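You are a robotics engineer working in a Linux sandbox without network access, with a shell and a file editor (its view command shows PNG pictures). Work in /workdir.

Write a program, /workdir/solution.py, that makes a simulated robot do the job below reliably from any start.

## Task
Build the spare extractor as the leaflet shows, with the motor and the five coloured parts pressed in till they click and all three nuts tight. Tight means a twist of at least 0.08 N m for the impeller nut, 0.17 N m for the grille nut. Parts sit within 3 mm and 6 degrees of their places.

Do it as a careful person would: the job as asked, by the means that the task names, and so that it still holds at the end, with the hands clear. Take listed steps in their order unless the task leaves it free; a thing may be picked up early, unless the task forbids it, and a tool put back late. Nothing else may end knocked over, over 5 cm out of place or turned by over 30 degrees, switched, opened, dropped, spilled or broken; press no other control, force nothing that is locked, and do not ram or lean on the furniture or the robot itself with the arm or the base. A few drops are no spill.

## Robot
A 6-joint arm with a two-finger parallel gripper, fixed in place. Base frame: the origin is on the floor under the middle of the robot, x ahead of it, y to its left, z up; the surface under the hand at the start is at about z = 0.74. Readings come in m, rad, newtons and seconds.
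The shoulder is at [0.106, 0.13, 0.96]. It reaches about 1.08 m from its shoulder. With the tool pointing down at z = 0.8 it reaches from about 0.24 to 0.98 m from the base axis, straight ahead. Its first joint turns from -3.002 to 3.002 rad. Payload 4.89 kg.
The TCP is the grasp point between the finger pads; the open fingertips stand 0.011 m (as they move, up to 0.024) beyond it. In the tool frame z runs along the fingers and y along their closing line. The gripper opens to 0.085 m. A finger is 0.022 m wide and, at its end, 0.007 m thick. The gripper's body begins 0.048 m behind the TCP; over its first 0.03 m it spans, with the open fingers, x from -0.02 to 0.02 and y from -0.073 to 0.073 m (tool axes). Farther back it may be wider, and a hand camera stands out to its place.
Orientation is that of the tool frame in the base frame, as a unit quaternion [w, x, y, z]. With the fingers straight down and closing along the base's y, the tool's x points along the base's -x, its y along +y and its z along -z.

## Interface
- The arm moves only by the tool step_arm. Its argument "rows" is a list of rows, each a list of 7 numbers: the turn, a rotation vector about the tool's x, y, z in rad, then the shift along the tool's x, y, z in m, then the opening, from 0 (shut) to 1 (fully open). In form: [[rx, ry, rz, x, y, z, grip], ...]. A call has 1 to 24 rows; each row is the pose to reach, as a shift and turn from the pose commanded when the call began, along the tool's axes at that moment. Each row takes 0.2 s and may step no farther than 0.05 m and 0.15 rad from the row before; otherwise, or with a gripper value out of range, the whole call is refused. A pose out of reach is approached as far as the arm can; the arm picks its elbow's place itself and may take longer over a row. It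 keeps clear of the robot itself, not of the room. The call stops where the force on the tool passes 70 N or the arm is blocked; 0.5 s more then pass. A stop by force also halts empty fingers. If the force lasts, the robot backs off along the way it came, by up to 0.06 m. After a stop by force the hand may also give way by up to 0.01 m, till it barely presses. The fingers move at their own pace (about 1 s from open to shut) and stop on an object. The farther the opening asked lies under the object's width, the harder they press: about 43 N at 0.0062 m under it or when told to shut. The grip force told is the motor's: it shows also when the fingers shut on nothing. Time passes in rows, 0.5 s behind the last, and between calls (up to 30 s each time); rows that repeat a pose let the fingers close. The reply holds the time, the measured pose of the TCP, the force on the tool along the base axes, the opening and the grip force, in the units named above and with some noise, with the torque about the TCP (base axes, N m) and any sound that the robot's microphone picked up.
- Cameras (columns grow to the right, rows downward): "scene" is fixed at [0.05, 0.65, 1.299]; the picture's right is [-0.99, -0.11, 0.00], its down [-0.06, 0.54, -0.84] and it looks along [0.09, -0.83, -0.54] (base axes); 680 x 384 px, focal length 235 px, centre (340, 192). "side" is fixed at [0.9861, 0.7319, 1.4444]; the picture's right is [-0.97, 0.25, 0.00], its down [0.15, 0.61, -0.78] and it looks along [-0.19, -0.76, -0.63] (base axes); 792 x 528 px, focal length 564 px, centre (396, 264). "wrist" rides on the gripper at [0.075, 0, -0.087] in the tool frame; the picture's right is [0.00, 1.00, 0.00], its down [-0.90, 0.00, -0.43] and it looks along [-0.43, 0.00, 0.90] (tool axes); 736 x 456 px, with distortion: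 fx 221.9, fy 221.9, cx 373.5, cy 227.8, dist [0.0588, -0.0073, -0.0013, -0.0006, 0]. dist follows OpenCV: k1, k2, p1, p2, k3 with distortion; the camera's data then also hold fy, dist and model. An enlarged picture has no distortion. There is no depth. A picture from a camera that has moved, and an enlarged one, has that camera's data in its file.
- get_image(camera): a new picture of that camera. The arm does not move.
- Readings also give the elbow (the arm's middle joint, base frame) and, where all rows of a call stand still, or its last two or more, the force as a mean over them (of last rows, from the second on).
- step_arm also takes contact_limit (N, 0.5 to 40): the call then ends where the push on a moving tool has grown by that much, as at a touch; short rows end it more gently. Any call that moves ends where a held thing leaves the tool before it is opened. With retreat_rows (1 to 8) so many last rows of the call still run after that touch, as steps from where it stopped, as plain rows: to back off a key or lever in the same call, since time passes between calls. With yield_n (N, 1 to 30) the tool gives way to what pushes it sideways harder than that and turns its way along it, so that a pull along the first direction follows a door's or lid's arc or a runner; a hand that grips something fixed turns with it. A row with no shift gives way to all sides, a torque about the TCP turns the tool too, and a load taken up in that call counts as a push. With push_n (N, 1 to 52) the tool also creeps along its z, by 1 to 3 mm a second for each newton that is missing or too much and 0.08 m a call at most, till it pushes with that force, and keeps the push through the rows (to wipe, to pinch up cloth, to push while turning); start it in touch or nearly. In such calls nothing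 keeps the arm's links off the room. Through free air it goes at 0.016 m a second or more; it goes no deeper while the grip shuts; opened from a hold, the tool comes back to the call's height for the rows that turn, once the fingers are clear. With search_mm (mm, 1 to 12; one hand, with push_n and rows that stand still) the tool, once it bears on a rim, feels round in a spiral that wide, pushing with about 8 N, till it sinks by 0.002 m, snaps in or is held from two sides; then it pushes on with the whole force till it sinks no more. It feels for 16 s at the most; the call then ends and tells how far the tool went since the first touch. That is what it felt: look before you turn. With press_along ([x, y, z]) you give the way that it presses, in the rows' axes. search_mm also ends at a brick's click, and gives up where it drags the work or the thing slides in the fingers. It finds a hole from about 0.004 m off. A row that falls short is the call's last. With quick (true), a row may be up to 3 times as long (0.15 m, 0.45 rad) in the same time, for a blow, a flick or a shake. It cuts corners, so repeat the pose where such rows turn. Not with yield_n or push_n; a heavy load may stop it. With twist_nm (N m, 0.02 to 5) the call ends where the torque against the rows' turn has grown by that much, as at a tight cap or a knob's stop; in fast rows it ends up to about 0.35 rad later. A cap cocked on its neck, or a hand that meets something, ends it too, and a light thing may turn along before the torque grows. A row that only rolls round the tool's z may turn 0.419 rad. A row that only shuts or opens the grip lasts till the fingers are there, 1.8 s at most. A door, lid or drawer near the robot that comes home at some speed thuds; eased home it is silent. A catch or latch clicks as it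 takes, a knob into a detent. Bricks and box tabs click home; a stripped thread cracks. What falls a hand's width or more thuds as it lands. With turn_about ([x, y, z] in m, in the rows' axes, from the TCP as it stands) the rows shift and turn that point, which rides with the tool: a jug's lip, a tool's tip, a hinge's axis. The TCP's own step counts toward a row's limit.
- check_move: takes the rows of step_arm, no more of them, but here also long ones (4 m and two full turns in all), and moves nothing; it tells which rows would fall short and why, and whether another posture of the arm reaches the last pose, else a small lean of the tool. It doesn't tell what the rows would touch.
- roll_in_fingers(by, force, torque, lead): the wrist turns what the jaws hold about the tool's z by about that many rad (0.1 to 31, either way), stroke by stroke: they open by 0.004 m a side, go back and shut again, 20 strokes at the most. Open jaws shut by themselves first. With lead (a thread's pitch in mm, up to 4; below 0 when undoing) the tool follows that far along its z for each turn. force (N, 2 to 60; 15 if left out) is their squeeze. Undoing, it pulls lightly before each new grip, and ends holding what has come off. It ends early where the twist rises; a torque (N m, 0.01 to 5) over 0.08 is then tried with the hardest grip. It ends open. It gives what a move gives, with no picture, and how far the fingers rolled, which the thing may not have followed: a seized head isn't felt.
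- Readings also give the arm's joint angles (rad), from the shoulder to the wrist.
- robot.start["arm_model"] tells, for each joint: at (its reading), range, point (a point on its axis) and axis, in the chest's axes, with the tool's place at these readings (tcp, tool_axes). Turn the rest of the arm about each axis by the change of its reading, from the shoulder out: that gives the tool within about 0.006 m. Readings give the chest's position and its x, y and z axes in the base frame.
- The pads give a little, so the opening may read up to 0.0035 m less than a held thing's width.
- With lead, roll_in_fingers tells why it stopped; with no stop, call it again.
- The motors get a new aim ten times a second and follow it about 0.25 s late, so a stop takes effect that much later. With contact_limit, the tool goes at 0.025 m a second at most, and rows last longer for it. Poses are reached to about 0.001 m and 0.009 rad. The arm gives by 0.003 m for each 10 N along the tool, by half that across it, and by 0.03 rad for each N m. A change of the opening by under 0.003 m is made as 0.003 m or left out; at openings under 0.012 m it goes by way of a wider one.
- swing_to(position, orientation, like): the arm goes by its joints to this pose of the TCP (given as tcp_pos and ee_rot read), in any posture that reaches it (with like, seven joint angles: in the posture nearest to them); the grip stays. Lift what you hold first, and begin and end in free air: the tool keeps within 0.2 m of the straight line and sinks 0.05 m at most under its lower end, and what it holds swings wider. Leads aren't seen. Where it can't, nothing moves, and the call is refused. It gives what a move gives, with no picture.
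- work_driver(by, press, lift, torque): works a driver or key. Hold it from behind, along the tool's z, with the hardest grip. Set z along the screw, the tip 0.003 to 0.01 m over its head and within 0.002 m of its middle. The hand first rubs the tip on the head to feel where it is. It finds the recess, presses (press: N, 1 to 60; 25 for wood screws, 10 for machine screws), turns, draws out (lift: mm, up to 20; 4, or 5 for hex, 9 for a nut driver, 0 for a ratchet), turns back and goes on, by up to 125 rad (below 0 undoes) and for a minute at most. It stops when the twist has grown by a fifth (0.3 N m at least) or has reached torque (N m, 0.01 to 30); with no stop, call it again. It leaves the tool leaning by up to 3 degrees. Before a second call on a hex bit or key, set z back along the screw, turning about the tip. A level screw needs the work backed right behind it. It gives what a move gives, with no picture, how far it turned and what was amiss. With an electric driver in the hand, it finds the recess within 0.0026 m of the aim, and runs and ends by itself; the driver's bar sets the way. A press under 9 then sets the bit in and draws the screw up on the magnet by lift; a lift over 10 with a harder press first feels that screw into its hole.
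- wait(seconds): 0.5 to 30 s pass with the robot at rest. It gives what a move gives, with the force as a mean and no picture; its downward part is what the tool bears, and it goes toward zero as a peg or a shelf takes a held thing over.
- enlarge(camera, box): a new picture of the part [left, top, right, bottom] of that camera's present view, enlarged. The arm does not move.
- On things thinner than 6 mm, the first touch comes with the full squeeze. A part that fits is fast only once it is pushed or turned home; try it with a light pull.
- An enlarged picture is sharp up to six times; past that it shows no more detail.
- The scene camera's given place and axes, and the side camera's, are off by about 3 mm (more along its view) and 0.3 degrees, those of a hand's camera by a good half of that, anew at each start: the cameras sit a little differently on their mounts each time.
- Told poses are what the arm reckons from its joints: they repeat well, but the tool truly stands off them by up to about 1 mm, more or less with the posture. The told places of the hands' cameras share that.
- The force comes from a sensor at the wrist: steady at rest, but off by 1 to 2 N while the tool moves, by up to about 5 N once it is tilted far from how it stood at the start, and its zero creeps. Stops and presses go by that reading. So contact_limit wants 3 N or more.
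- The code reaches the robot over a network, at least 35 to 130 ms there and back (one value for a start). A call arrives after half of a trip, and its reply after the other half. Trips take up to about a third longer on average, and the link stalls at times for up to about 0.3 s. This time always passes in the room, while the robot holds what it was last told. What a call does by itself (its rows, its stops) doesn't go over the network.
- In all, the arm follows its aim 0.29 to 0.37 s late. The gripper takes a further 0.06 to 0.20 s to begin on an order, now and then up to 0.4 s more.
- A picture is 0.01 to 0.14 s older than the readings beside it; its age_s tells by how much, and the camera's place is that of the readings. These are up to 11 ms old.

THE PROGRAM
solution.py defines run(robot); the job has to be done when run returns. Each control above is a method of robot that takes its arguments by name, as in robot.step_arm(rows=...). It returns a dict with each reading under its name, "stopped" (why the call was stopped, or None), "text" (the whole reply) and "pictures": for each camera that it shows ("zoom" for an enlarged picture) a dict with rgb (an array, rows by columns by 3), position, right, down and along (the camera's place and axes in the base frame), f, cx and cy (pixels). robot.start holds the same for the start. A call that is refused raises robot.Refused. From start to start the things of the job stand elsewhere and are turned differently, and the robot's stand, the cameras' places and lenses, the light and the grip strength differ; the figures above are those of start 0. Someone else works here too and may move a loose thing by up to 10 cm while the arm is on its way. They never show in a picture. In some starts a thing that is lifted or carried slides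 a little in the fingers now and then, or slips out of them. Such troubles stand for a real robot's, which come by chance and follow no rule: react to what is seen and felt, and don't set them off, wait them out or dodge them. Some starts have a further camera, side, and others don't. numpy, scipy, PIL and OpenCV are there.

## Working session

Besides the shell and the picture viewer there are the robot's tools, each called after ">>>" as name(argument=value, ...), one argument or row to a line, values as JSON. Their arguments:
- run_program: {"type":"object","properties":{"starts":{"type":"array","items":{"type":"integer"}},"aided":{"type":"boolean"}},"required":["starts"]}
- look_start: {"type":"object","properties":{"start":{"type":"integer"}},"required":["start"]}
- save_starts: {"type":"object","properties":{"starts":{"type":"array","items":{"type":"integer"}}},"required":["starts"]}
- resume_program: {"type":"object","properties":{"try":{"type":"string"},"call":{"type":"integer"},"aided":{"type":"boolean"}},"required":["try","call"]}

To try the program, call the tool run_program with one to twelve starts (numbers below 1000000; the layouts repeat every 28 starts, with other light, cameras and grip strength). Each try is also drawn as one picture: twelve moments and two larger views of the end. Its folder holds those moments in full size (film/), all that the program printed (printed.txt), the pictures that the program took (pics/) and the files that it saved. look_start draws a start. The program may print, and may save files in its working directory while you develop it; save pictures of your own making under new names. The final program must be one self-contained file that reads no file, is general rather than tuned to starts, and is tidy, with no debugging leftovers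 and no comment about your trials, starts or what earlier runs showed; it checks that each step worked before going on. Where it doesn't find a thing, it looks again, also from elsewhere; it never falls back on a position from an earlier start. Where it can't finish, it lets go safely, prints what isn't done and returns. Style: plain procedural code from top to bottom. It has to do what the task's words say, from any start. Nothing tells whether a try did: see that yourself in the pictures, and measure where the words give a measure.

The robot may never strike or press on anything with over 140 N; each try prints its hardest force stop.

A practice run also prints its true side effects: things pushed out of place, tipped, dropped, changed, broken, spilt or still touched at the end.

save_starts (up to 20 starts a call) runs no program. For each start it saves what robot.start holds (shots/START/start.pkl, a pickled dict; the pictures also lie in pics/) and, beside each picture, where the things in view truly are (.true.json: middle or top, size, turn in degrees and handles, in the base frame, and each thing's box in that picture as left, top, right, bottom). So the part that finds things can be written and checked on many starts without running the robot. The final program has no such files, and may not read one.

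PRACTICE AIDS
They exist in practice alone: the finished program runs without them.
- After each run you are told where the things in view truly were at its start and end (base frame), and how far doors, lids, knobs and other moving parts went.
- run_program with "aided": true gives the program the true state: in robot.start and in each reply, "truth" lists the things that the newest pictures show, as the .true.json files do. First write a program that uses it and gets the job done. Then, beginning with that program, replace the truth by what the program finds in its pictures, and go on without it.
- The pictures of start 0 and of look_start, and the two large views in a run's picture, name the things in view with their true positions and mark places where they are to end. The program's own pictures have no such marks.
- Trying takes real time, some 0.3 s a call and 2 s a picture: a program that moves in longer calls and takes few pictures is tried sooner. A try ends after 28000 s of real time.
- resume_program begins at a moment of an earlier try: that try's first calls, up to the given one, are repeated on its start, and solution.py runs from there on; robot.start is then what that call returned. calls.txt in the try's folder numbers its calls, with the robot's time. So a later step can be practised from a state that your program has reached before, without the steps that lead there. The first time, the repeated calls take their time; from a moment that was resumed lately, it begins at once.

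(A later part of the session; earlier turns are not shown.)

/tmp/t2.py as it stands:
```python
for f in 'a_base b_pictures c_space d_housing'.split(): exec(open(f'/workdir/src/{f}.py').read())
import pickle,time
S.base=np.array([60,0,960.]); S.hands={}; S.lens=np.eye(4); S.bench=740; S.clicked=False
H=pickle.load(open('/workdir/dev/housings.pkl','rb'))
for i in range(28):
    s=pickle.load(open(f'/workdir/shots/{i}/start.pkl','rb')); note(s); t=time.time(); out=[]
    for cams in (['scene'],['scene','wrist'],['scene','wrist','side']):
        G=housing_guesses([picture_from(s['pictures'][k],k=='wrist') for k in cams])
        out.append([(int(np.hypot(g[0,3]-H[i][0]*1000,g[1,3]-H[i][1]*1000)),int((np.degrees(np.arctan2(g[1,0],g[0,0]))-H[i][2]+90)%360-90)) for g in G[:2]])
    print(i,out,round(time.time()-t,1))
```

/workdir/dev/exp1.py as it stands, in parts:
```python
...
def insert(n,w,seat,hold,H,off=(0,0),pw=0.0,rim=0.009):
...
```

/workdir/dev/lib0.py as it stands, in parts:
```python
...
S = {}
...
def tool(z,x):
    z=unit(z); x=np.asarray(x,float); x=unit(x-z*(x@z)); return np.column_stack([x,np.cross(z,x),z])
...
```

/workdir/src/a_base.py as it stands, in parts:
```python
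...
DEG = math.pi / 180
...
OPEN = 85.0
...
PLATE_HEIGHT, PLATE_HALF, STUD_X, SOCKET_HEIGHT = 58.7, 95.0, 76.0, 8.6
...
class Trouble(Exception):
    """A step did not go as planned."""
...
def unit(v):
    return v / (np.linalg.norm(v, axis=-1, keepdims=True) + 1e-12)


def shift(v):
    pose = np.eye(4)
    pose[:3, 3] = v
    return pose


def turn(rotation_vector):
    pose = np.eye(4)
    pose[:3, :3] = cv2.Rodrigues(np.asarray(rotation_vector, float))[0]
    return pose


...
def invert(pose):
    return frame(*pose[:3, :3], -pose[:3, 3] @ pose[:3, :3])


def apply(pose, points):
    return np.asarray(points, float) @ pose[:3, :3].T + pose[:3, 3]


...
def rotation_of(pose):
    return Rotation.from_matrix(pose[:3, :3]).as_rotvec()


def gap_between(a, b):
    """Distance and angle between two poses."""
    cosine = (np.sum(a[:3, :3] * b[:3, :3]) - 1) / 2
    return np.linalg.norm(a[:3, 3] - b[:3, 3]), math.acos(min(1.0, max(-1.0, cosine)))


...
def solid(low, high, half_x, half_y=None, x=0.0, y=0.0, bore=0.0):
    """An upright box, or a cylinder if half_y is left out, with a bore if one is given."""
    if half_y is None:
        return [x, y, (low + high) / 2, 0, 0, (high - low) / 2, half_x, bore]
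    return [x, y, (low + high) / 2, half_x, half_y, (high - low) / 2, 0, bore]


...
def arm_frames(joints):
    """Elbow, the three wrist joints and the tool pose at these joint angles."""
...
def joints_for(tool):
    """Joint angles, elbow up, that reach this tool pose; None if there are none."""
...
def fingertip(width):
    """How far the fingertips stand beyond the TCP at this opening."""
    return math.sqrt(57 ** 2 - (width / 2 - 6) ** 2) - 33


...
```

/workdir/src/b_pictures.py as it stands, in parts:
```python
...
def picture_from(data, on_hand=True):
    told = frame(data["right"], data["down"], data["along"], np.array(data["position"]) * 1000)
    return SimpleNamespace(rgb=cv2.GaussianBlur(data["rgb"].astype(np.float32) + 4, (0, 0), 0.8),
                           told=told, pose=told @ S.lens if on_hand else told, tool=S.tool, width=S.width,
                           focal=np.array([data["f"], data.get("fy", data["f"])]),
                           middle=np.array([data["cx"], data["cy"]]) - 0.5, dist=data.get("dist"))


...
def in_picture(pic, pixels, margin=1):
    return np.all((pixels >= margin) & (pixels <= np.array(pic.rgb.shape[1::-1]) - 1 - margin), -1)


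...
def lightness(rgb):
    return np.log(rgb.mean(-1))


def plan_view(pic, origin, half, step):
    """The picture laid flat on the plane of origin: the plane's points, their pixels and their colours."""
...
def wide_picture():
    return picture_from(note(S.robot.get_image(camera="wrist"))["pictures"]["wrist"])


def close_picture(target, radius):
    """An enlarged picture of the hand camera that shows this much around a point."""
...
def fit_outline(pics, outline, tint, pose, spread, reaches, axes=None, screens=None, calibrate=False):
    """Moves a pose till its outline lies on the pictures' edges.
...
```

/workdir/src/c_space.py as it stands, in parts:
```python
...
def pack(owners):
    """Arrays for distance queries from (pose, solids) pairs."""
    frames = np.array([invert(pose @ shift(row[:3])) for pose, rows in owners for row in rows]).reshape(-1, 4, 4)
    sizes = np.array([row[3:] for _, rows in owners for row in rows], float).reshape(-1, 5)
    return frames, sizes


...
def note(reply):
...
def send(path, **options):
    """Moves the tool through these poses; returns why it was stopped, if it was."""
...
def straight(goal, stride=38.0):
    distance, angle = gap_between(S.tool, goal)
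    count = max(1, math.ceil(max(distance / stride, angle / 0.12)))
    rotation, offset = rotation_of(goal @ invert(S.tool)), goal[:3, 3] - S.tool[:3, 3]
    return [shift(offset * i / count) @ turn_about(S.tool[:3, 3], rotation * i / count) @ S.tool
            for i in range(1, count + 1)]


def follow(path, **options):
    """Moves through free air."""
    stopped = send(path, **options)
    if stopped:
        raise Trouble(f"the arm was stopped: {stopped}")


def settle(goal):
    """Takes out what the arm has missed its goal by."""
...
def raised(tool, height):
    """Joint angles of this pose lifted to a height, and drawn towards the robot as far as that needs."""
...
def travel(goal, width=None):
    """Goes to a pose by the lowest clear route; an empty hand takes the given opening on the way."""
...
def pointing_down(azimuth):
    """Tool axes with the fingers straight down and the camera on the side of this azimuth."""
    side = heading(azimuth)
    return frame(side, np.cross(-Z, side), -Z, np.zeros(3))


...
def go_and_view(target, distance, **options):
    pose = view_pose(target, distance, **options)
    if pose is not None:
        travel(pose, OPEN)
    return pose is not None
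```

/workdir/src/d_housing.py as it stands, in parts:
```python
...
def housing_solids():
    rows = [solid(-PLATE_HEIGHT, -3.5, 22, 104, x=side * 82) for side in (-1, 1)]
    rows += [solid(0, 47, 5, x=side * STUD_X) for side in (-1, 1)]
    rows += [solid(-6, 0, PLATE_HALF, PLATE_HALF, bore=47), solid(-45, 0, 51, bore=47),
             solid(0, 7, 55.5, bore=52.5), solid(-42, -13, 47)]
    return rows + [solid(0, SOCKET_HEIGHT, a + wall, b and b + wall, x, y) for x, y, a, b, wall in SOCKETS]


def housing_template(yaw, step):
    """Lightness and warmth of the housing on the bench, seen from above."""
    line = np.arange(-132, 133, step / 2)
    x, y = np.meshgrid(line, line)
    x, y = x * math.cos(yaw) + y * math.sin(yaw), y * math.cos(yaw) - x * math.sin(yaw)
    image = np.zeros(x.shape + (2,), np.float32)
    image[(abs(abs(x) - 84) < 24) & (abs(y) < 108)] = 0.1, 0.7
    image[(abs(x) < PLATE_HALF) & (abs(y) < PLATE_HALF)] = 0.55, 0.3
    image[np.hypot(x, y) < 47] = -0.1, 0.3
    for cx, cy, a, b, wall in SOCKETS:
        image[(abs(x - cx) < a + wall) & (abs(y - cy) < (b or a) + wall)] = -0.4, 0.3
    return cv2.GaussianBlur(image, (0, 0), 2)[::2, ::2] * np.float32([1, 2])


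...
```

View /workdir/dev/a.png

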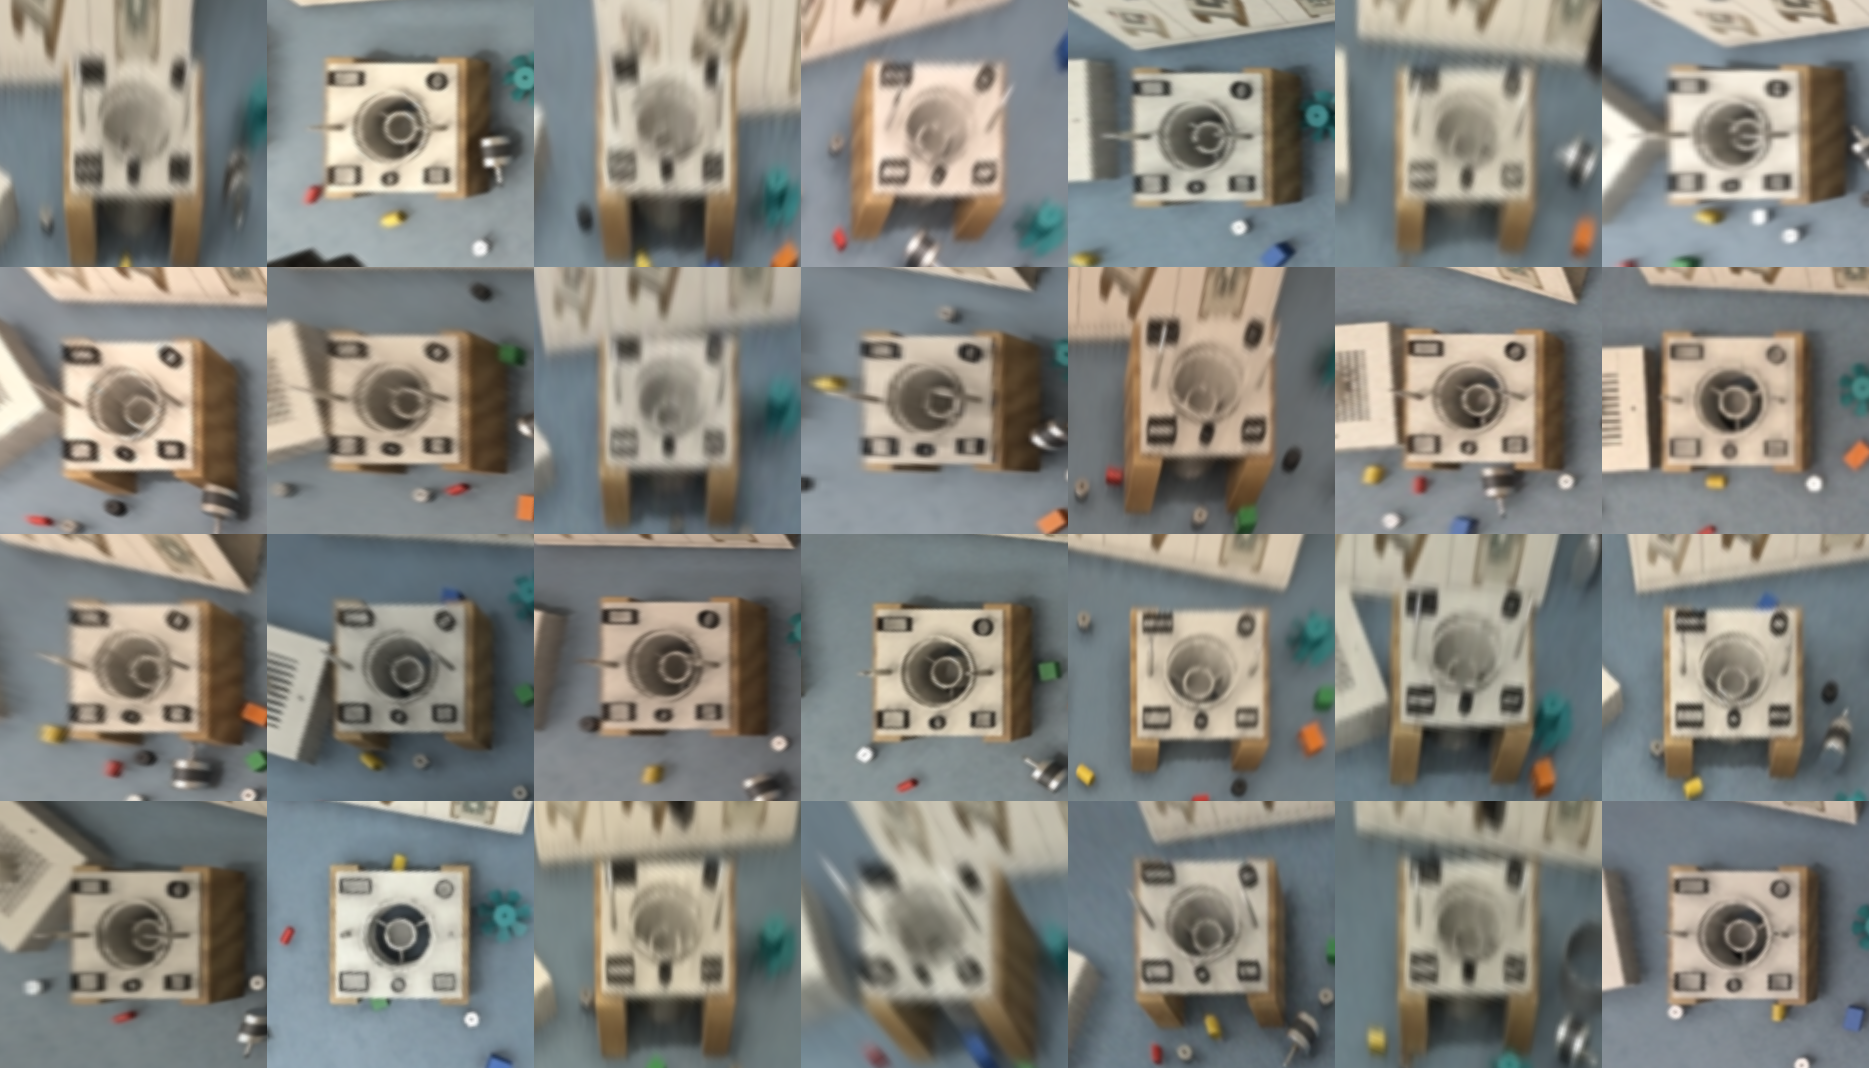

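```bash
cd /workdir && python - <<'E'
import re
s=open('src/d_housing.py').read()
a=s.index('def housing_template'); 
s=s[:a]+'''def band_pass(image):
    """Keeps detail of the sockets' size, at half the resolution."""
    return (cv2.GaussianBlur(image, (0, 0), 1.7) - cv2.GaussianBlur(image, (0, 0), 7))[::2, ::2].copy()


def housing_template(yaw, step):
    """Lightness of the housing on the bench, seen from above."""
    line = np.arange(-150, 151, step)
    x, y = np.meshgrid(line, line)
    x, y = x * math.cos(yaw) + y * math.sin(yaw), y * math.cos(yaw) - x * math.sin(yaw)
    image = np.zeros(x.shape, np.float32)
    image[(abs(x) < PLATE_HALF) & (abs(y) < PLATE_HALF)] = 0.55
    image[np.hypot(x, y) < 47] = 0.05
    for cx, cy, a, b, wall in SOCKETS:
        image[(abs(x - cx) < a + wall) & (abs(y - cy) < (b or a) + wall)] = -0.4
    return band_pass(image)[8:-8, 8:-8]


def housing_guesses(pics, step=3.0):
    """The likeliest poses of the housing in these pictures, best first."""
    yaws = np.arange(0, 360, 7.5) * DEG
    templates = [housing_template(yaw, step) for yaw in yaws]
    guesses = []
    for pic in pics:
        points, pixels, rgb = plan_view(pic, shift([*S.base[:2], S.bench + PLATE_HEIGHT]), 1110, step)
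        image = band_pass(lightness(rgb))
        scores = np.array([cv2.matchTemplate(image, template, cv2.TM_CCOEFF_NORMED) for template in templates])
        edge, size = len(templates[0]) // 2, scores.shape[1]
        points, pixels = (v[::2, ::2][edge:edge + size, edge:edge + size] for v in (points, pixels))
        radius = np.linalg.norm((points - S.base)[..., :2], axis=-1)
        best = np.where(in_picture(pic, pixels, 10) & (radius > 300) & (radius < 1000), scores.max(0), -1)
        for _ in range(3):
            at = np.unravel_index(best.argmax(), best.shape)
            guesses.append((best[at], shift(points[at]) @ turn(Z * yaws[scores[:, at[0], at[1]].argmax()])))
            best[np.linalg.norm(points - points[at], axis=-1) < 150] = -1
    distinct = []
    for score, pose in sorted(guesses, key=lambda guess: -guess[0]):
        if all(gap_between(pose, other)[0] > 100 for other in distinct):
            distinct.append(pose)
            S.dbg.append(round(float(score),2))
    return distinct
'''
open('src/d_housing.py','w').write(s)
E
sed -i 's/        G=housing_guesses/        S.dbg=[]; G=housing_guesses/; s/for g in G\[:2\]\])/for g in G[:1]]+S.dbg[:2])/' /tmp/t2.py; python /tmp/t2.py
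```

```text
0 [[(14, -3), 0.72, 0.42], [(14, -3), 0.72, 0.46], [(4, -3), 0.72, 0.46]] 1.0
1 [[(12, 3), 0.68, 0.43], [(12, 3), 0.73, 0.43], [(2, 3), 0.76, 0.43]] 0.9
2 [[(18, -3), 0.68, 0.42], [(18, -3), 0.68, 0.51], [(2, -3), 0.71, 0.51]] 0.8
3 [[(15, -3), 0.67, 0.43], [(15, -3), 0.67, 0.45], [(2, -3), 0.78, 0.45]] 0.8
4 [[(6, 3), 0.75, 0.44], [(6, 3), 0.75, 0.44], [(6, 3), 0.75, 0.44]] 0.8
5 [[(8, 3), 0.7, 0.41], [(8, 3), 0.7, 0.41], [(2, 3), 0.74, 0.41]] 0.8
6 [[(4, 3), 0.73, 0.43], [(4, 3), 0.73, 0.43], [(2, 3), 0.75, 0.43]] 0.9
7 [[(13, 0), 0.68, 0.39], [(5, 0), 0.7, 0.39], [(5, 0), 0.7, 0.41]] 0.8
8 [[(9, -3), 0.73, 0.4], [(9, -3), 0.73, 0.42], [(7, -3), 0.75, 0.42]] 0.9
9 [[(2, -3), 0.68, 0.41], [(2, -3), 0.68, 0.41], [(4, -3), 0.79, 0.41]] 0.9
10 [[(11, 0), 0.68, 0.43], [(5, 0), 0.69, 0.43], [(5, 0), 0.69, 0.43]] 0.9
11 [[(30, -3), 0.67, 0.43], [(30, -3), 0.67, 0.43], [(2, -3), 0.79, 0.43]] 0.9
12 [[(8, -3), 0.73, 0.45], [(8, -3), 0.73, 0.45], [(8, -3), 0.73, 0.45]] 0.9
13 [[(4, 0), 0.67, 0.41], [(4, 0), 0.67, 0.41], [(10, 0), 0.71, 0.41]] 0.9
14 [[(2, -3), 0.74, 0.38], [(2, -3), 0.74, 0.4], [(2, -3), 0.77, 0.45]] 0.9
15 [[(0, 0), 0.73, 0.42], [(0, 0), 0.73, 0.42], [(0, 0), 0.73, 0.42]] 0.9
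16 [[(4, 3), 0.73, 0.43], [(4, 3), 0.73, 0.43], [(2, 3), 0.74, 0.43]] 0.9
17 [[(10, -3), 0.72, 0.41], [(10, -3), 0.72, 0.45], [(4, -3), 0.77, 0.45]] 0.9
18 [[(10, 0), 0.75, 0.37], [(10, 0), 0.75, 0.37], [(2, 0), 0.76, 0.42]] 0.9
19 [[(23, 3), 0.69, 0.4], [(23, 3), 0.69, 0.42], [(2, 3), 0.75, 0.43]] 0.9
20 [[(7, -3), 0.74, 0.38], [(7, -3), 0.74, 0.38], [(7, -3), 0.74, 0.4]] 0.9
21 [[(3, -3), 0.75, 0.38], [(3, -3), 0.75, 0.43], [(2, -3), 0.77, 0.43]] 0.9
22 [[(2, 0), 0.66, 0.4], [(2, 0), 0.66, 0.45], [(4, 0), 0.71, 0.47]] 0.9
23 [[(20, -3), 0.68, 0.41], [(20, -3), 0.68, 0.41], [(1, -3), 0.76, 0.41]] 0.9
24 [[(22, -3), 0.67, 0.46], [(8, -3), 0.7, 0.46], [(4, -3), 0.71, 0.46]] 0.9
25 [[(14, 0), 0.69, 0.42], [(8, 0), 0.74, 0.42], [(8, 0), 0.74, 0.42]] 0.9
26 [[(22, -3), 0.68, 0.4], [(22, -3), 0.68, 0.4], [(4, -3), 0.75, 0.41]] 0.9
27 [[(2, 0), 0.72, 0.44], [(2, 0), 0.72, 0.44], [(4, 0), 0.78, 0.44]] 0.9
```

```bash
cd /workdir && sed -i '/S.dbg/d' src/d_housing.py && cat >> src/d_housing.py <<'E'


def fit_housing(pics, pose, reaches, calibrate=False):
    return fit_outline(pics, housing_outline, "dark", pose, [20, 20, 2, 0.002, 0.002, 0.1], reaches,
                       screens=pack([]), calibrate=calibrate)


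def find_housing():
    """Finds the housing roughly; returns the hand camera's overviews of the bench."""
    pics = [picture_from(data, name == "wrist") for name, data in S.robot.start["pictures"].items()]
    tried = []
    travel(arm_frames(raised(S.tool, S.bench + 400))[-1], OPEN)
    for _ in range(5):
        guesses = [pose for pose in housing_guesses(pics) if all(gap_between(pose, old)[0] > 100 for old in tried)]
        tried += guesses[:1]
        out = (tried[-1][:3, 3] - S.base) * [1, 1, 0]
        go_and_view(S.base * [1, 1, 0] + unit(out) * min(600, np.linalg.norm(out)) + Z * S.bench, 500)
        pic = wide_picture()
        guess = housing_guesses([pic])[0]
        fits = [fit_housing([pic], guess @ turn(Z * angle), (10, 5, 3)) for angle in (0, math.pi)]
        best = max(fits, key=lambda fit: fit.support)
        if best.support > 0.45 and best.share > 0.4:
            S.housing = best.pose
            go_and_view(apply(S.housing, [0, 20, 0]), 440)
            return [pic, wide_picture()]
        pics = [pic, picture_from(note(S.robot.get_image(camera="scene"))["pictures"]["scene"], False)]
    raise Trouble("the housing was not found")


def measure_housing():
    """Fits the housing, and the hand camera's mount with it, to pictures from all round."""
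    middle = S.housing[:3, 3]
    out = unit((middle - S.base) * [1, 1, 0])
    side = np.cross(Z, out)
    pics = []
    for spin, distance, direction in ((-160, 250, -Z + 0.2 * out), (-85, 170, -Z), (0, 190, -Z + 0.9 * out),
                                      (0, 165, -Z), (70, 190, -Z + 0.3 * out - 0.6 * side), (160, 170, -Z)):
        if go_and_view(middle, distance, directions=[unit(direction)], spins=(spin - 8, spin, spin + 8)):
            pics.append(close_picture(middle, 105))
    rough = fit_housing(pics, S.housing, (6, 4))
    fit = fit_housing(pics, rough.pose, (4, 2.5, 1.5, 1), calibrate=True)
    if len(pics) < 3 or fit.support < 0.5:
        raise Trouble("the housing could not be measured")
    S.housing = fit.pose
    S.bench = fit.pose[2, 3] - PLATE_HEIGHT
    return fit
E
cat > src/debug.py <<'E'


# ================= development layer =================
import pickle, traceback, time as _time
np.set_printoptions(precision=2, suppress=True, linewidth=200)
class _Rec:
    def __init__(self, robot):
        self._r = robot; self.start = robot.start; self.Refused = robot.Refused; self.log = [('start', {}, self._strip(robot.start))]; self.truth = robot.start.get('truth')
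    def _strip(self, r):
        r = dict(r)
        if r.get('pictures'): r['pictures'] = {k: {a: b for a, b in c.items() if a != 'rgb'} for k, c in r['pictures'].items()}
        return r
    def __getattr__(self, name):
        def call(**kw):
            r = getattr(self._r, name)(**kw); self.log.append((name, kw, self._strip(r))); self.last = r
            if r.get('pictures') and 'truth' in r: self.truth = r['truth']
            return r
        return call
_run = run
def run(robot):
    rec = _Rec(robot); t = _time.process_time()
    try:
        _run(rec)
    except Exception:
        print(traceback.format_exc())
    print('calls', len(rec.log), 'pictures', sum(bool(l[2].get('pictures')) for l in rec.log), 'robot time', rec.log[-1][2].get('time_s'), 'cpu', round(_time.process_time() - t))
    if not getattr(robot, 'replay', False): pickle.dump(rec.log, open('log.pkl', 'wb'))
E
cat > src/x_collect.py <<'E'

def run(robot):
    S.robot, S.hands, S.lens, S.clicked, S.held, S.room, S.parts, S.fixtures = robot, {}, np.eye(4), False, None, None, [], []
    S.base = (np.array(robot.start["chest position"]) + robot.start["arm_model"]["point"][0]) * 1000
    S.bench, S.opening = 740.0, OPEN
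    note(robot.start)
    S.camera = picture_from(robot.start["pictures"]["wrist"])
    S.mount = invert(S.tool) @ S.camera.told
    pics = find_housing()
    print('rough', S.housing[:3,3], rotation_of(S.housing)/DEG)
    S.fixtures=[(S.housing, housing_solids()+[solid(-60,h-60,450,100,y=210+0.5*(h-90)) for h in (90,180,280)])]
    f = measure_housing()
    print('fine', S.housing[:3,3], rotation_of(S.housing)/DEG, f.support, f.share, 'lens', S.lens[:3,3], rotation_of(S.lens)*1000)
    pickle.dump((S.housing,S.lens),open('housing.pkl','wb'))
    for x,y in ((-300,-50),(0,-80),(300,-30)):
        p=apply(S.housing,[x,y,-PLATE_HEIGHT])
        go_and_view(p,330); wide_picture(); close_picture(p,200)
    for t in robot.get_image(camera='side').get('truth',[]):
        if t['name'] in ('pilot lamp','motor capacitor','fan motor','humidity sensor','grille nut'):
            p=np.array(t['centre'])*1000
            if go_and_view(p,165): wide_picture(); close_picture(p,45 if t['name']=='fan motor' else 28)
E
cat > build.sh <<'E'
#!/bin/bash
# usage: build.sh [final] files...
cd /workdir/src; cat "$@" > /workdir/solution.py; python -m py_compile /workdir/solution.py && wc -l /workdir/solution.py
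E
chmod +x build.sh; ./build.sh a_base.py b_pictures.py c_space.py d_housing.py x_collect.py debug.py; df -h /workdir | tail -1
```

```text
730 /workdir/solution.py
/dev/vda        252G  1.9G   80G   3% /
```

>>> run_program(
  starts=[1,3,4,9,22,24],
  aided=true,
)

```text
start 1: the program ran to its end; ended at 57 s after 46 calls; force stops 0; side effects: none; picture: runs/016_start1/film.png
truly, at the start (base frame, m): inlet ring middle [0.64, -0.532, 0.754], turned 37.0 degrees; fan impeller middle [0.731, -0.411, 0.752], turned 42.0 degrees; fan grille middle [1.09, -0.027, 0.766], turned -45.0 degrees; timer module middle [0.466, -0.38, 0.751], turned -150.0 degrees; humidity sensor middle [0.503, -0.437, 0.749], turned -73.0 degrees; terminal block middle [0.511, -0.334, 0.748], turned 109.0 degrees; motor capacitor middle [0.725, -0.103, 0.75], turned 150.0 degrees; pilot lamp middle [0.845, -0.036, 0.747], turned -156.0 degrees; fan motor middle [0.668, -0.286, 0.76], turned 53.0 degrees; impeller nut middle [0.401, -0.35, 0.746], turned 60.0 degrees; grille nut middle [0.995, 0.121, 0.747], turned -25.0 degrees; grille nut middle [0.595, -0.168, 0.747], turned -35.0 degrees
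truly, at the end (base frame, m): inlet ring middle [0.64, -0.532, 0.754], turned 37.0 degrees; fan impeller middle [0.731, -0.411, 0.752], turned 42.0 degrees; fan grille middle [1.09, -0.027, 0.766], turned -45.0 degrees; timer module middle [0.466, -0.38, 0.751], turned -150.0 degrees; humidity sensor middle [0.503, -0.437, 0.749], turned -73.0 degrees; terminal block middle [0.511, -0.334, 0.748], turned 109.0 degrees; motor capacitor middle [0.725, -0.103, 0.75], turned 150.0 degrees; pilot lamp middle [0.845, -0.036, 0.747], turned -156.0 degrees; fan motor middle [0.668, -0.286, 0.76], turned 53.0 degrees; impeller nut middle [0.401, -0.35, 0.746], turned 60.0 degrees; grille nut middle [0.995, 0.121, 0.747], turned -25.0 degrees; grille nut middle [0.595, -0.168, 0.747], turned -35.0 degrees
rough [ 802.01 -232.68  799.77] [   0.02   -0.01 -135.05]
fine [ 800.71 -233.22  799.84] [   0.45   -0.08 -135.05] 0.781010423550036 0.6927083333333334 lens [-0.51  0.25 -0.58] [ 0.55  0.5  -1.01]
calls 47 pictures 28 robot time None cpu 2

start 3: the program ran to its end; ended at 56 s after 46 calls; force stops 0; side effects: none; picture: runs/016_start3/film.png
truly, at the start (base frame, m): inlet ring middle [0.455, -0.469, 0.754], turned 95.0 degrees; fan impeller middle [0.526, -0.311, 0.752], turned 42.0 degrees; fan grille middle [1.002, 0.02, 0.766], turned -120.0 degrees; timer module middle [0.692, -0.539, 0.751], turned -35.0 degrees; humidity sensor middle [0.788, -0.343, 0.749], turned -106.0 degrees; terminal block middle [0.358, -0.374, 0.748], turned -36.0 degrees; motor capacitor middle [0.752, 0.082, 0.75], turned 61.0 degrees; pilot lamp middle [0.737, -0.066, 0.747], turned 72.0 degrees; fan motor middle [0.607, -0.129, 0.76], turned 96.0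 degrees; impeller nut middle [0.489, -0.234, 0.746], turned -113.0 degrees; grille nut middle [0.848, -0.165, 0.747], turned -16.0 degrees; grille nut middle [0.839, -0.061, 0.747], turned 75.0 degrees
truly, at the end (base frame, m): inlet ring middle [0.455, -0.469, 0.754], turned 95.0 degrees; fan impeller middle [0.526, -0.311, 0.752], turned 42.0 degrees; fan grille middle [1.002, 0.02, 0.766], turned -120.0 degrees; timer module middle [0.692, -0.539, 0.751], turned -35.0 degrees; humidity sensor middle [0.788, -0.343, 0.749], turned -106.0 degrees; terminal block middle [0.358, -0.374, 0.748], turned -36.0 degrees; motor capacitor middle [0.752, 0.082, 0.75], turned 61.0 degrees; pilot lamp middle [0.737, -0.066, 0.747], turned 72.0 degrees; fan motor middle [0.607, -0.129, 0.76], turned 96.0 degrees; impeller nut middle [0.489, -0.234, 0.746], turned -113.0 degrees; grille nut middle [0.848, -0.165, 0.747], turned -16.0 degrees; grille nut middle [0.839, -0.061, 0.747], turned 75.0 degrees; extractor fan leaflet middle [1.003, -0.401, 0.873], turned -118.0 degrees
rough [ 727.4  -234.24  799.02] [   0.      0.01 -135.15]
fine [ 727.3  -234.66  798.3 ] [  -0.      0.19 -135.26] 0.7804338578085813 0.7 lens [ 0.5  -0.68  0.08] [ 0.02 -1.03  0.98]
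calls 47 pictures 28 robot time None cpu 2

start 4: the program ran to its end; ended at 62 s after 46 calls; force stops 0; side effects: none; picture: runs/016_start4/film.png
truly, at the start (base frame, m): inlet ring middle [0.686, -0.673, 0.754], turned -27.0 degrees; fan impeller middle [0.754, -0.399, 0.752], turned 113.0 degrees; fan grille middle [1.063, -0.076, 0.766], turned -133.0 degrees; timer module middle [0.647, -0.185, 0.751], turned 89.0 degrees; humidity sensor middle [0.612, -0.398, 0.749], turned 108.0 degrees; terminal block middle [0.55, -0.456, 0.748], turned -37.0 degrees; motor capacitor middle [0.865, 0.043, 0.75], turned 116.0 degrees; pilot lamp middle [1.019, 0.09, 0.747], turned 103.0 degrees; fan motor middle [0.552, -0.322, 0.76], turned 125.0 degrees; impeller nut middle [0.53, -0.575, 0.746], turned -78.0 degrees; grille nut middle [0.723, -0.175, 0.747], turned 144.0 degrees; grille nut middle [0.974, 0.058, 0.747], turned 147.0 degrees
truly, at the end (base frame, m): inlet ring middle [0.686, -0.673, 0.754], turned -27.0 degrees; fan impeller middle [0.754, -0.399, 0.752], turned 113.0 degrees; fan grille middle [1.063, -0.076, 0.766], turned -133.0 degrees; timer module middle [0.647, -0.185, 0.751], turned 89.0 degrees; humidity sensor middle [0.612, -0.398, 0.749], turned 108.0 degrees; terminal block middle [0.55, -0.456, 0.748], turned -37.0 degrees; motor capacitor middle [0.865, 0.043, 0.75], turned 116.0 degrees; pilot lamp middle [1.019, 0.09, 0.747], turned 103.0 degrees; fan motor middle [0.61, -0.264, 0.76], turned 129.0 degrees; impeller nut middle [0.53, -0.575, 0.746], turned -78.0 degrees; grille nut middle [0.723, -0.175, 0.747], turned 144.0 degrees; grille nut middle [0.974, 0.058, 0.747], turned 147.0 degrees
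rough [ 834.88 -269.66  800.94] [   0.03   -0.03 -135.08]
fine [ 834.93 -268.44  797.64] [   0.06   -0.13 -134.92] 0.7977175219756676 0.6859375 lens [ 0.1  -0.42  3.69] [-1.62  3.4  -0.99]
calls 47 pictures 28 robot time None cpu 2

start 9: the program ran to its end; ended at 61 s after 46 calls; force stops 0; side effects: none; picture: runs/016_start9/film.png
truly, at the start (base frame, m): inlet ring middle [0.471, -0.432, 0.754], turned -41.0 degrees; fan impeller middle [0.801, -0.343, 0.752], turned -89.0 degrees; fan grille middle [1.087, 0.066, 0.766], turned -9.0 degrees; timer module middle [0.603, -0.408, 0.751], turned -8.0 degrees; humidity sensor middle [0.557, -0.347, 0.749], turned 78.0 degrees; terminal block middle [0.826, -0.521, 0.748], turned 94.0 degrees; motor capacitor middle [0.833, 0.055, 0.75], turned 107.0 degrees; pilot lamp middle [0.727, -0.067, 0.747], turned 131.0 degrees; fan motor middle [0.958, -0.244, 0.76], turned 115.0 degrees; impeller nut middle [0.785, -0.016, 0.746], turned -93.0 degrees; grille nut middle [0.778, -0.088, 0.747], turned -95.0 degrees; grille nut middle [0.687, -0.155, 0.747], turned -160.0 degrees
truly, at the end (base frame, m): inlet ring middle [0.471, -0.432, 0.754], turned -41.0 degrees; fan impeller middle [0.801, -0.343, 0.752], turned -89.0 degrees; fan grille middle [1.087, 0.066, 0.766], turned -9.0 degrees; timer module middle [0.603, -0.408, 0.751], turned -8.0 degrees; humidity sensor middle [0.557, -0.347, 0.749], turned 78.0 degrees; terminal block middle [0.826, -0.521, 0.748], turned 94.0 degrees; motor capacitor middle [0.833, 0.055, 0.75], turned 107.0 degrees; pilot lamp middle [0.727, -0.067, 0.747], turned 131.0 degrees; fan motor middle [0.958, -0.244, 0.76], turned 115.0 degrees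; impeller nut middle [0.785, -0.016, 0.746], turned -93.0 degrees; grille nut middle [0.778, -0.088, 0.747], turned -95.0 degrees; grille nut middle [0.687, -0.155, 0.747], turned -160.0 degrees
rough [ 869.3  -163.92  801.06] [   0.02   -0.02 -134.8 ]
fine [ 869.3  -162.71  797.26] [   0.02    0.08 -135.11] 0.7983218725266253 0.7140625 lens [ 0.09 -0.01  4.08] [0.8  1.49 5.9 ]
calls 47 pictures 28 robot time None cpu 2

start 22: the program ran to its end; ended at 57 s after 46 calls; force stops 0; side effects: none; picture: runs/016_start22/film.png
truly, at the start (base frame, m): inlet ring middle [0.195, -0.828, 0.754], turned -167.0 degrees; fan impeller middle [0.339, -0.659, 0.752], turned 37.0 degrees; fan grille middle [0.847, -0.621, 0.766], turned -94.0 degrees; timer module middle [0.346, -0.417, 0.751], turned 160.0 degrees; humidity sensor middle [0.538, -0.524, 0.749], turned -158.0 degrees; terminal block middle [0.078, -0.542, 0.748], turned 156.0 degrees; motor capacitor middle [0.507, -0.742, 0.75], turned -13.0 degrees; pilot lamp middle [0.688, -0.626, 0.747], turned 152.0 degrees; fan motor middle [0.222, -0.492, 0.76], turned 165.0 degrees; impeller nut middle [0.122, -0.663, 0.746], turned -94.0 degrees; grille nut middle [0.39, -0.493, 0.747], turned 127.0 degrees; grille nut middle [0.731, -0.463, 0.747], turned 9.0 degrees
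truly, at the end (base frame, m): inlet ring middle [0.195, -0.828, 0.754], turned -167.0 degrees; fan impeller middle [0.339, -0.659, 0.752], turned 37.0 degrees; fan grille middle [0.847, -0.621, 0.766], turned -94.0 degrees; timer module middle [0.346, -0.417, 0.751], turned 160.0 degrees; humidity sensor middle [0.538, -0.524, 0.749], turned -158.0 degrees; terminal block middle [0.078, -0.542, 0.748], turned 156.0 degrees; motor capacitor middle [0.507, -0.742, 0.75], turned -13.0 degrees; pilot lamp middle [0.688, -0.626, 0.747], turned 152.0 degrees; fan motor middle [0.222, -0.492, 0.76], turned 165.0 degrees; impeller nut middle [0.122, -0.663, 0.746], turned -94.0 degrees; grille nut middle [0.39, -0.493, 0.747], turned 127.0 degrees; grille nut middle [0.731, -0.463, 0.747], turned 9.0 degrees
rough [ 498.5  -631.77  799.23] [   0.01   -0.02 -179.9 ]
fine [ 500.31 -629.99  797.56] [ -0.03  -0.21 179.98] 0.8314304296717326 0.7145833333333333 lens [-0.54  1.55  2.4 ] [-1.33  0.52  2.18]
calls 47 pictures 28 robot time None cpu 2

start 24: the program ran to its end; ended at 55 s after 45 calls; force stops 0; side effects: none; picture: runs/016_start24/film.png
truly, at the start (base frame, m): inlet ring middle [0.715, 0.403, 0.754], turned 37.0 degrees; fan impeller middle [0.598, 0.586, 0.752], turned -51.0 degrees; fan grille middle [0.255, 0.917, 0.766], turned -28.0 degrees; timer module middle [0.386, 0.557, 0.751], turned 74.0 degrees; humidity sensor middle [0.415, 0.478, 0.749], turned -140.0 degrees; terminal block middle [0.661, 0.523, 0.748], turned -79.0 degrees; motor capacitor middle [0.097, 0.773, 0.75], turned -114.0 degrees; pilot lamp middle [0.263, 0.688, 0.747], turned -99.0 degrees; fan motor middle [0.566, 0.312, 0.76], turned -152.0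 degrees; impeller nut middle [0.594, 0.477, 0.746], turned 145.0 degrees; grille nut middle [0.258, 0.569, 0.747], turned -56.0 degrees; grille nut middle [0.487, 0.416, 0.747], turned 165.0 degrees
truly, at the end (base frame, m): inlet ring middle [0.715, 0.403, 0.754], turned 37.0 degrees; fan impeller middle [0.598, 0.586, 0.752], turned -51.0 degrees; fan grille middle [0.255, 0.917, 0.766], turned -28.0 degrees; timer module middle [0.386, 0.557, 0.751], turned 74.0 degrees; humidity sensor middle [0.415, 0.478, 0.749], turned -140.0 degrees; terminal block middle [0.661, 0.523, 0.748], turned -79.0 degrees; motor capacitor middle [0.097, 0.773, 0.75], turned -114.0 degrees; pilot lamp middle [0.263, 0.688, 0.747], turned -99.0 degrees; fan motor middle [0.566, 0.312, 0.76], turned -152.0 degrees; impeller nut middle [0.594, 0.477, 0.746], turned 145.0 degrees; grille nut middle [0.258, 0.569, 0.747], turned -56.0 degrees; grille nut middle [0.487, 0.416, 0.747], turned 165.0 degrees
rough [444.11 657.26 799.47] [  0.01  -0.   -44.97]
fine [445.29 657.92 799.16] [  0.06   0.05 -44.93] 0.8140778183923923 0.6932291666666667 lens [0.99 1.81 0.24] [-0.14 -1.33 -1.78]
calls 46 pictures 28 robot time None cpu 2
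```

```bash
cd /workdir && ls runs/016_start4/pics | grep png | tr '\n' ' '; cat > dev/rp.py <<'E'
import pickle,cv2,glob,numpy as np,os,sys
SRC='a_base b_pictures c_space d_housing e_bench f_parts g_see h_plan i_do j_run'.split()
def load(g,skip=()):
    for f in SRC:
        p=f'/workdir/src/{f}.py'
        if os.path.exists(p) and f not in skip: exec(compile(open(p).read(),p,'exec'),g)
def log(run):
    L=pickle.load(open(f'/workdir/runs/{run}/log.pkl','rb'))
    F=sorted(glob.glob(f'/workdir/runs/{run}/pics/*.png'),key=lambda f:int(os.path.basename(f).split('_')[0]))
    by={}
    for f in F:
        n,k=os.path.basename(f)[:-4].split('_'); by.setdefault(k,[]).append(f)
    for name,kw,r in L:
        for k,c in (r.get('pictures') or {}).items(): c['file']=by[k].pop(0)
    return L
def rgb(c):
    return dict(c,rgb=cv2.imread(c['file'])[...,::-1].copy())
def pictures(g,run):
    """all hand pictures of a run, as the program's picture objects"""
    S=g['S']; L=log(run); out=[]
    for i,(name,kw,r) in enumerate(L):
        g['note'](r)
        for k,c in (r.get('pictures') or {}).items():
            if k in('wrist','zoom'):
                p=g['picture_from'](rgb(c)); p.kind=k; p.call=i; p.truth=r.get('truth'); p.file=c['file']; out.append(p)
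    return out
def init(g,run=None):
    S=g['S']; S.base=np.array([60,0,960.]); S.hands={}; S.lens=np.eye(4); S.bench=740.; S.clicked=False; S.held=None; S.room=None; S.parts=[]; S.fixtures=[]; S.opening=85.
    if run: S.housing,S.lens=pickle.load(open(f'/workdir/runs/{run}/housing.pkl','rb')); S.bench=S.housing[2,3]-58.7
class Replay:
    replay=True
    class Refused(Exception): pass
    def __init__(s,run): s.L=log(run); s.i=0; s.start=s._r(s.L[0][2])
    def _r(s,r):
        r=dict(r)
        if r.get('pictures'): r['pictures']={k:rgb(c) for k,c in r['pictures'].items()}
        return r
    def __getattr__(s,name):
        def call(**kw):
            s.i+=1
            if s.i>=len(s.L) or s.L[s.i][0]!=name: raise SystemExit(f'replay diverges at {s.i}: {name}')
            return s._r(s.L[s.i][2])
        return call
E
cat > /tmp/t4.py <<'E'
import sys; sys.path.insert(0,'/workdir/dev'); from rp import *; load(globals())
ims=[]
for s in (1,3,4,9,22,24):
    run=f'016_start{s}'; init(globals(),run); P=pictures(globals(),run)
    ims+= [P[1].rgb, P[2].rgb]
    o=S.housing@shift([0,0,-58.7]); v=plan_view(P[2],o,735,2)[2][::-1][140:596]; ims.append(v)
cv2.imwrite('/workdir/dev/a.png',cv2.resize(np.vstack([np.hstack(ims[i:i+3]) for i in range(0,18,3)]),None,fx=.72,fy=.72,interpolation=cv2.INTER_AREA)[...,::-1].clip(0,255).astype(np.uint8))
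print(len(P),[ (p.call,p.kind) for p in P]); print([t for p in P for t in p.truth or [] if 'leaf' in t['name']][:1])
E
python /tmp/t4.py
```

```text
000_scene.png 000_side.png 000_wrist.png 004_wrist.png 006_wrist.png 011_zoom.png 013_zoom.png 016_zoom.png 018_zoom.png 021_zoom.png 023_zoom.png 026_wrist.png 027_zoom.png 029_wrist.png 030_zoom.png 033_wrist.png 034_zoom.png 035_side.png 037_wrist.png 038_zoom.png 041_wrist.png 042_zoom.png 044_wrist.png 045_zoom.png 048_wrist.png 049_zoom.png 051_wrist.png 052_zoom.png 055_wrist.png 056_zoom.png Traceback (most recent call last):
  File "/tmp/t4.py", line 4, in <module>
    run=f'016_start{s}'; init(globals(),run); P=pictures(globals(),run)
                                                ~~~~~~~~^^^^^^^^^^^^^^^
  File "/workdir/dev/rp.py", line 20, in pictures
    S=g['S']; L=log(run); out=[]
                ~~~^^^^^
  File "/workdir/dev/rp.py", line 8, in log
    L=pickle.load(open(f'/workdir/runs/{run}/log.pkl','rb'))
                  ~~~~^^^^^^^^^^^^^^^^^^^^^^^^^^^^^^^^^^^^^
FileNotFoundError: [Errno 2] No such file or directory: '/workdir/runs/016_start1/log.pkl'
```

View /workdir/dev/a.png

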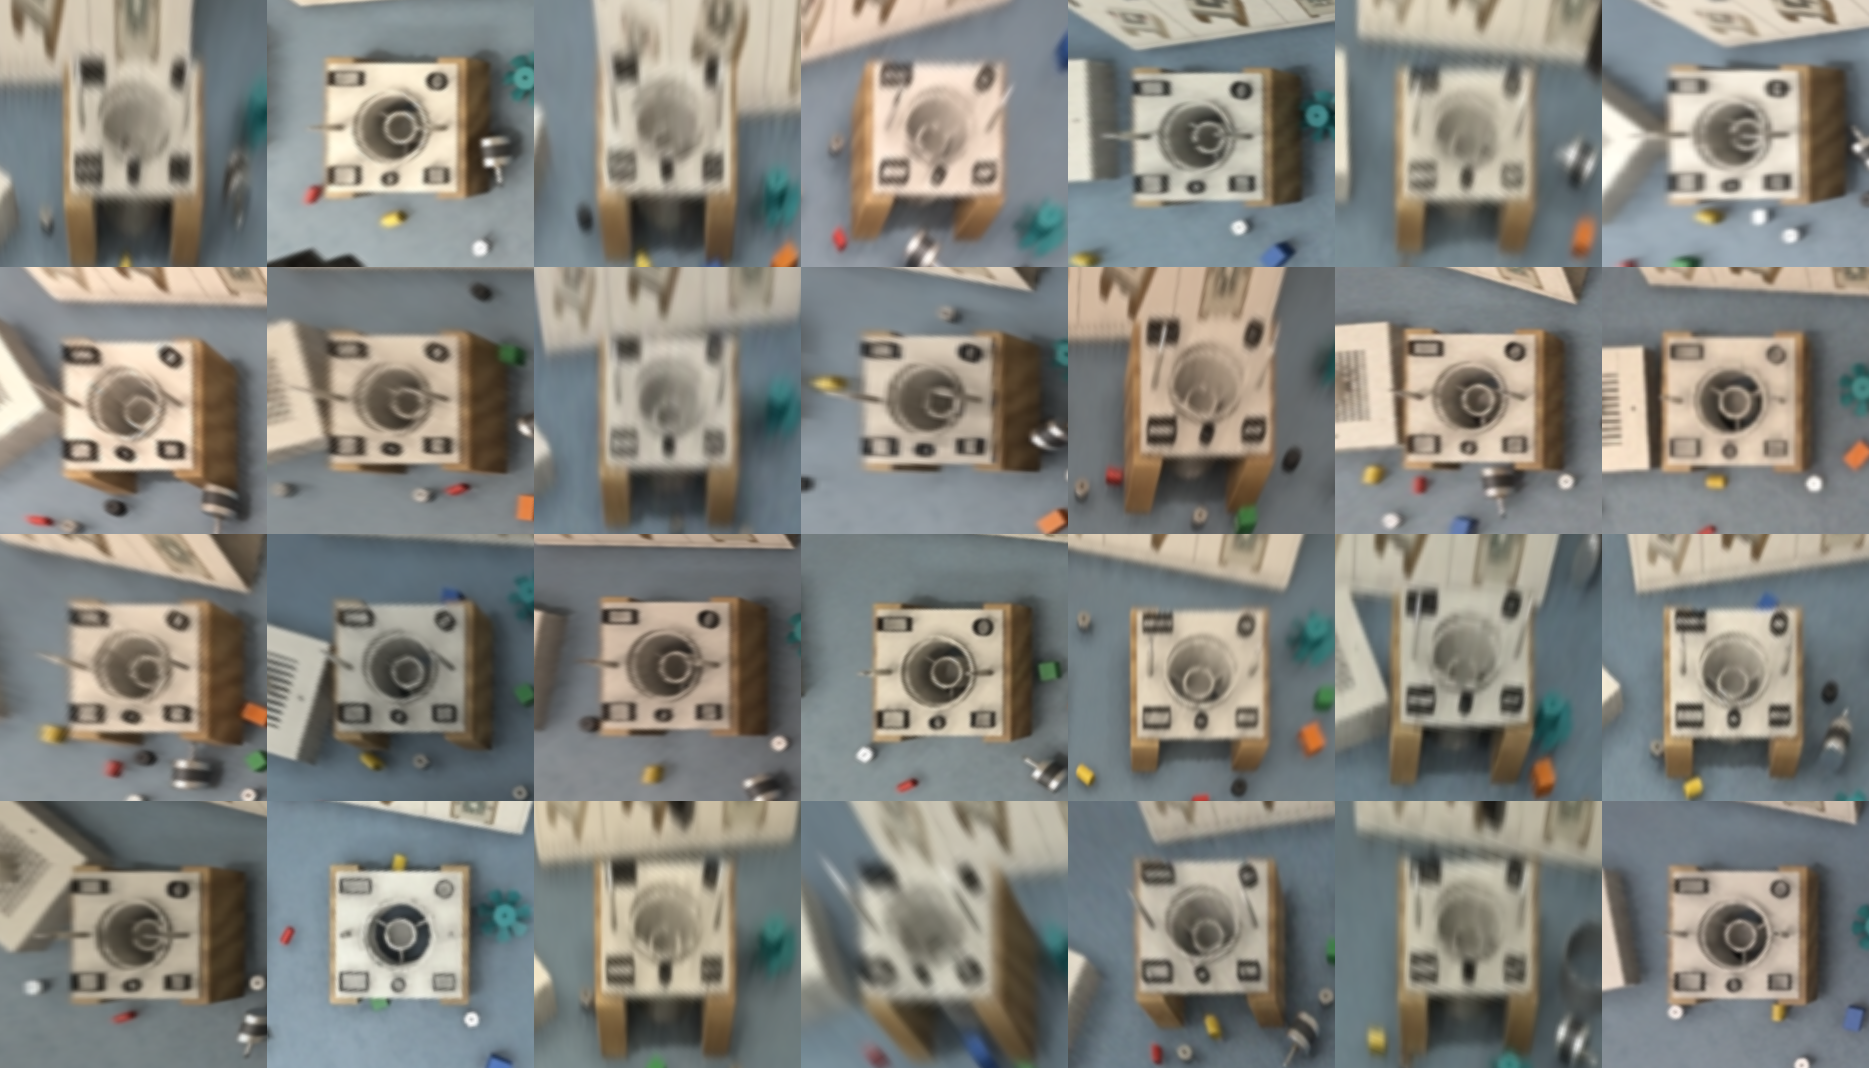

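```bash
cd /workdir && ls -la runs/016_start1 . ; tail -5 runs/016_start1/printed.txt; head -12 runs/016_start1/calls.txt
```

```text
.:
total 80
drwxr-xr-x  9 agent agent  4096 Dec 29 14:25 .
drwxr-xr-x 22 root  root   4096 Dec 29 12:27 ..
drwxr-xr-x  2 agent agent  4096 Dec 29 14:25 __pycache__
-rwxr-xr-x  1 agent agent   169 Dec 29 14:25 build.sh
drwxr-xr-x  2 agent agent  4096 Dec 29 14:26 dev
drwxr-xr-x  2 agent agent  4096 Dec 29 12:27 pics
drwxr-xr-x 21 agent agent  4096 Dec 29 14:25 runs
drwxr-xr-x 30 agent agent  4096 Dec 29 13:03 shots
-rw-r--r--  1 agent agent 33856 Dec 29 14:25 solution.py
drwxr-xr-x  2 agent agent  4096 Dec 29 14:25 src
drwxr-xr-x  3 agent agent  4096 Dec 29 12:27 start0

runs/016_start1:
total 1460
drwxr-xr-x  4 agent agent    4096 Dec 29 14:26 .
drwxr-xr-x 21 agent agent    4096 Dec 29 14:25 ..
-rw-r--r--  1 agent agent     857 Jan  1  1970 calls.txt
drwxr-xr-x  2 agent agent    4096 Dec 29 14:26 film
-rw-r--r--  1 agent agent 1428732 Jan  1  1970 film.png
-rw-r--r--  1 agent agent     440 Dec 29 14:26 housing.pkl
drwxr-xr-x  2 agent agent    4096 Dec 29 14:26 pics
-rw-r--r--  1 agent agent     240 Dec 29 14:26 printed.txt
-rw-r--r--  1 agent agent   33856 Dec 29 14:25 solution.py
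rough [ 802.01 -232.68  799.77] [   0.02   -0.01 -135.05]
fine [ 800.71 -233.22  799.84] [   0.45   -0.08 -135.05] 0.781010423550036 0.6927083333333334 lens [-0.51  0.25 -0.58] [ 0.55  0.5  -1.01]
calls 47 pictures 28 robot time None cpu 2
1 1.3 s step_arm
2 3.5 s step_arm
3 3.5 s get_image
4 6.4 s step_arm
5 6.4 s get_image
6 11.9 s step_arm
7 15.9 s step_arm
8 15.9 s enlarge
9 18.6 s step_arm
10 18.6 s enlarge
11 22.5 s step_arm
12 22.5 s enlarge
```

```bash
cd /workdir && sed -i "s/if not getattr(robot, 'replay', False):/if type(robot).__name__ != 'Replay':/; s/rec.log\[-1\]\[2\].get('time_s')/max(l[2].get('time_s',0) for l in rec.log)/" src/debug.py && python - <<'E'
s=open('/workdir/src/x_collect.py').read()
s=s.replace("    for x,y in ((-300","""    S.fixtures=[(S.housing, housing_solids()+[solid(-60,h-60,450,100,y=210+0.5*(h-90)) for h in (90,180,280)])]
    ang=math.atan2(S.housing[1,0],S.housing[0,0])
    for p in ([31,-72,0],[-30,-78,0]):
        T=shift(apply(S.housing,p)+Z*fingertip(0))@pointing_down(ang+math.pi*(p[0]<0))
        if joints_for(shift(Z*25)@T) is None: continue
        travel(shift(Z*25)@T,0); follow(straight(shift(Z*5)@T)); settle(shift(Z*5)@T)
        st=send(straight(shift(Z*-4)@T,1.0),contact_limit=4); print('touch',S.tool[2,3]-fingertip(0),S.width,robot.last['ft_force'],st)
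        r=note(robot.wait(seconds=0.5)); print('   wait',S.tool[2,3]-fingertip(0),r['mean force'])
        send([shift(-Z*3)@S.tool]*3); print('   push',S.tool[2,3]-fingertip(0),robot.last['ft_force'])
        follow(straight(shift(Z*25)@T))
    for x,y in ((-300""")
s+="""
    T=shift(apply(S.housing,[-45,-125,-35])+Z*fingertip(0))@pointing_down(ang+math.pi)
    tr=[np.array(t['centre'])*1000 for t in robot.get_image(camera='side').get('truth',[])]
    if min(np.linalg.norm((c-T[:3,3])[:2]) for c in tr)>55:
        T=shift(S.housing[:3,1]*-10)@T
        travel(shift(Z*100)@T,0); follow(straight(shift(Z*-16)@T)); 
        st=send(straight(shift(Z*-28)@T,1.0),contact_limit=4); print('bench',S.tool[2,3]-fingertip(0),st)
        follow(straight(shift(Z*100)@T))
    if abs(S.housing[1,3]-200)<10:
        T=shift(apply(S.housing,[-130,0,-12])+Z*fingertip(0))@pointing_down(ang+math.pi)
        travel(shift(Z*100)@T,0); follow(straight(T))
        st=send(straight(shift(S.housing[:3,0]*35)@T,1.0),contact_limit=35); print('side',apply(invert(S.housing),S.tool[:3,3]),robot.last['ft_force'],st)
        follow(straight(T)); follow(straight(shift(Z*100)@T)); go_and_view(S.housing[:3,3],200)
        f=fit_housing([close_picture(S.housing[:3,3],105)],S.housing,(10,4,2,1)); print('after',(invert(S.housing)@f.pose)[:3,3],f.support)
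"""
open('/workdir/src/x_collect.py','w').write(s)
E
./build.sh a_base.py b_pictures.py c_space.py d_housing.py x_collect.py debug.py
```

```text
754 /workdir/solution.py
```

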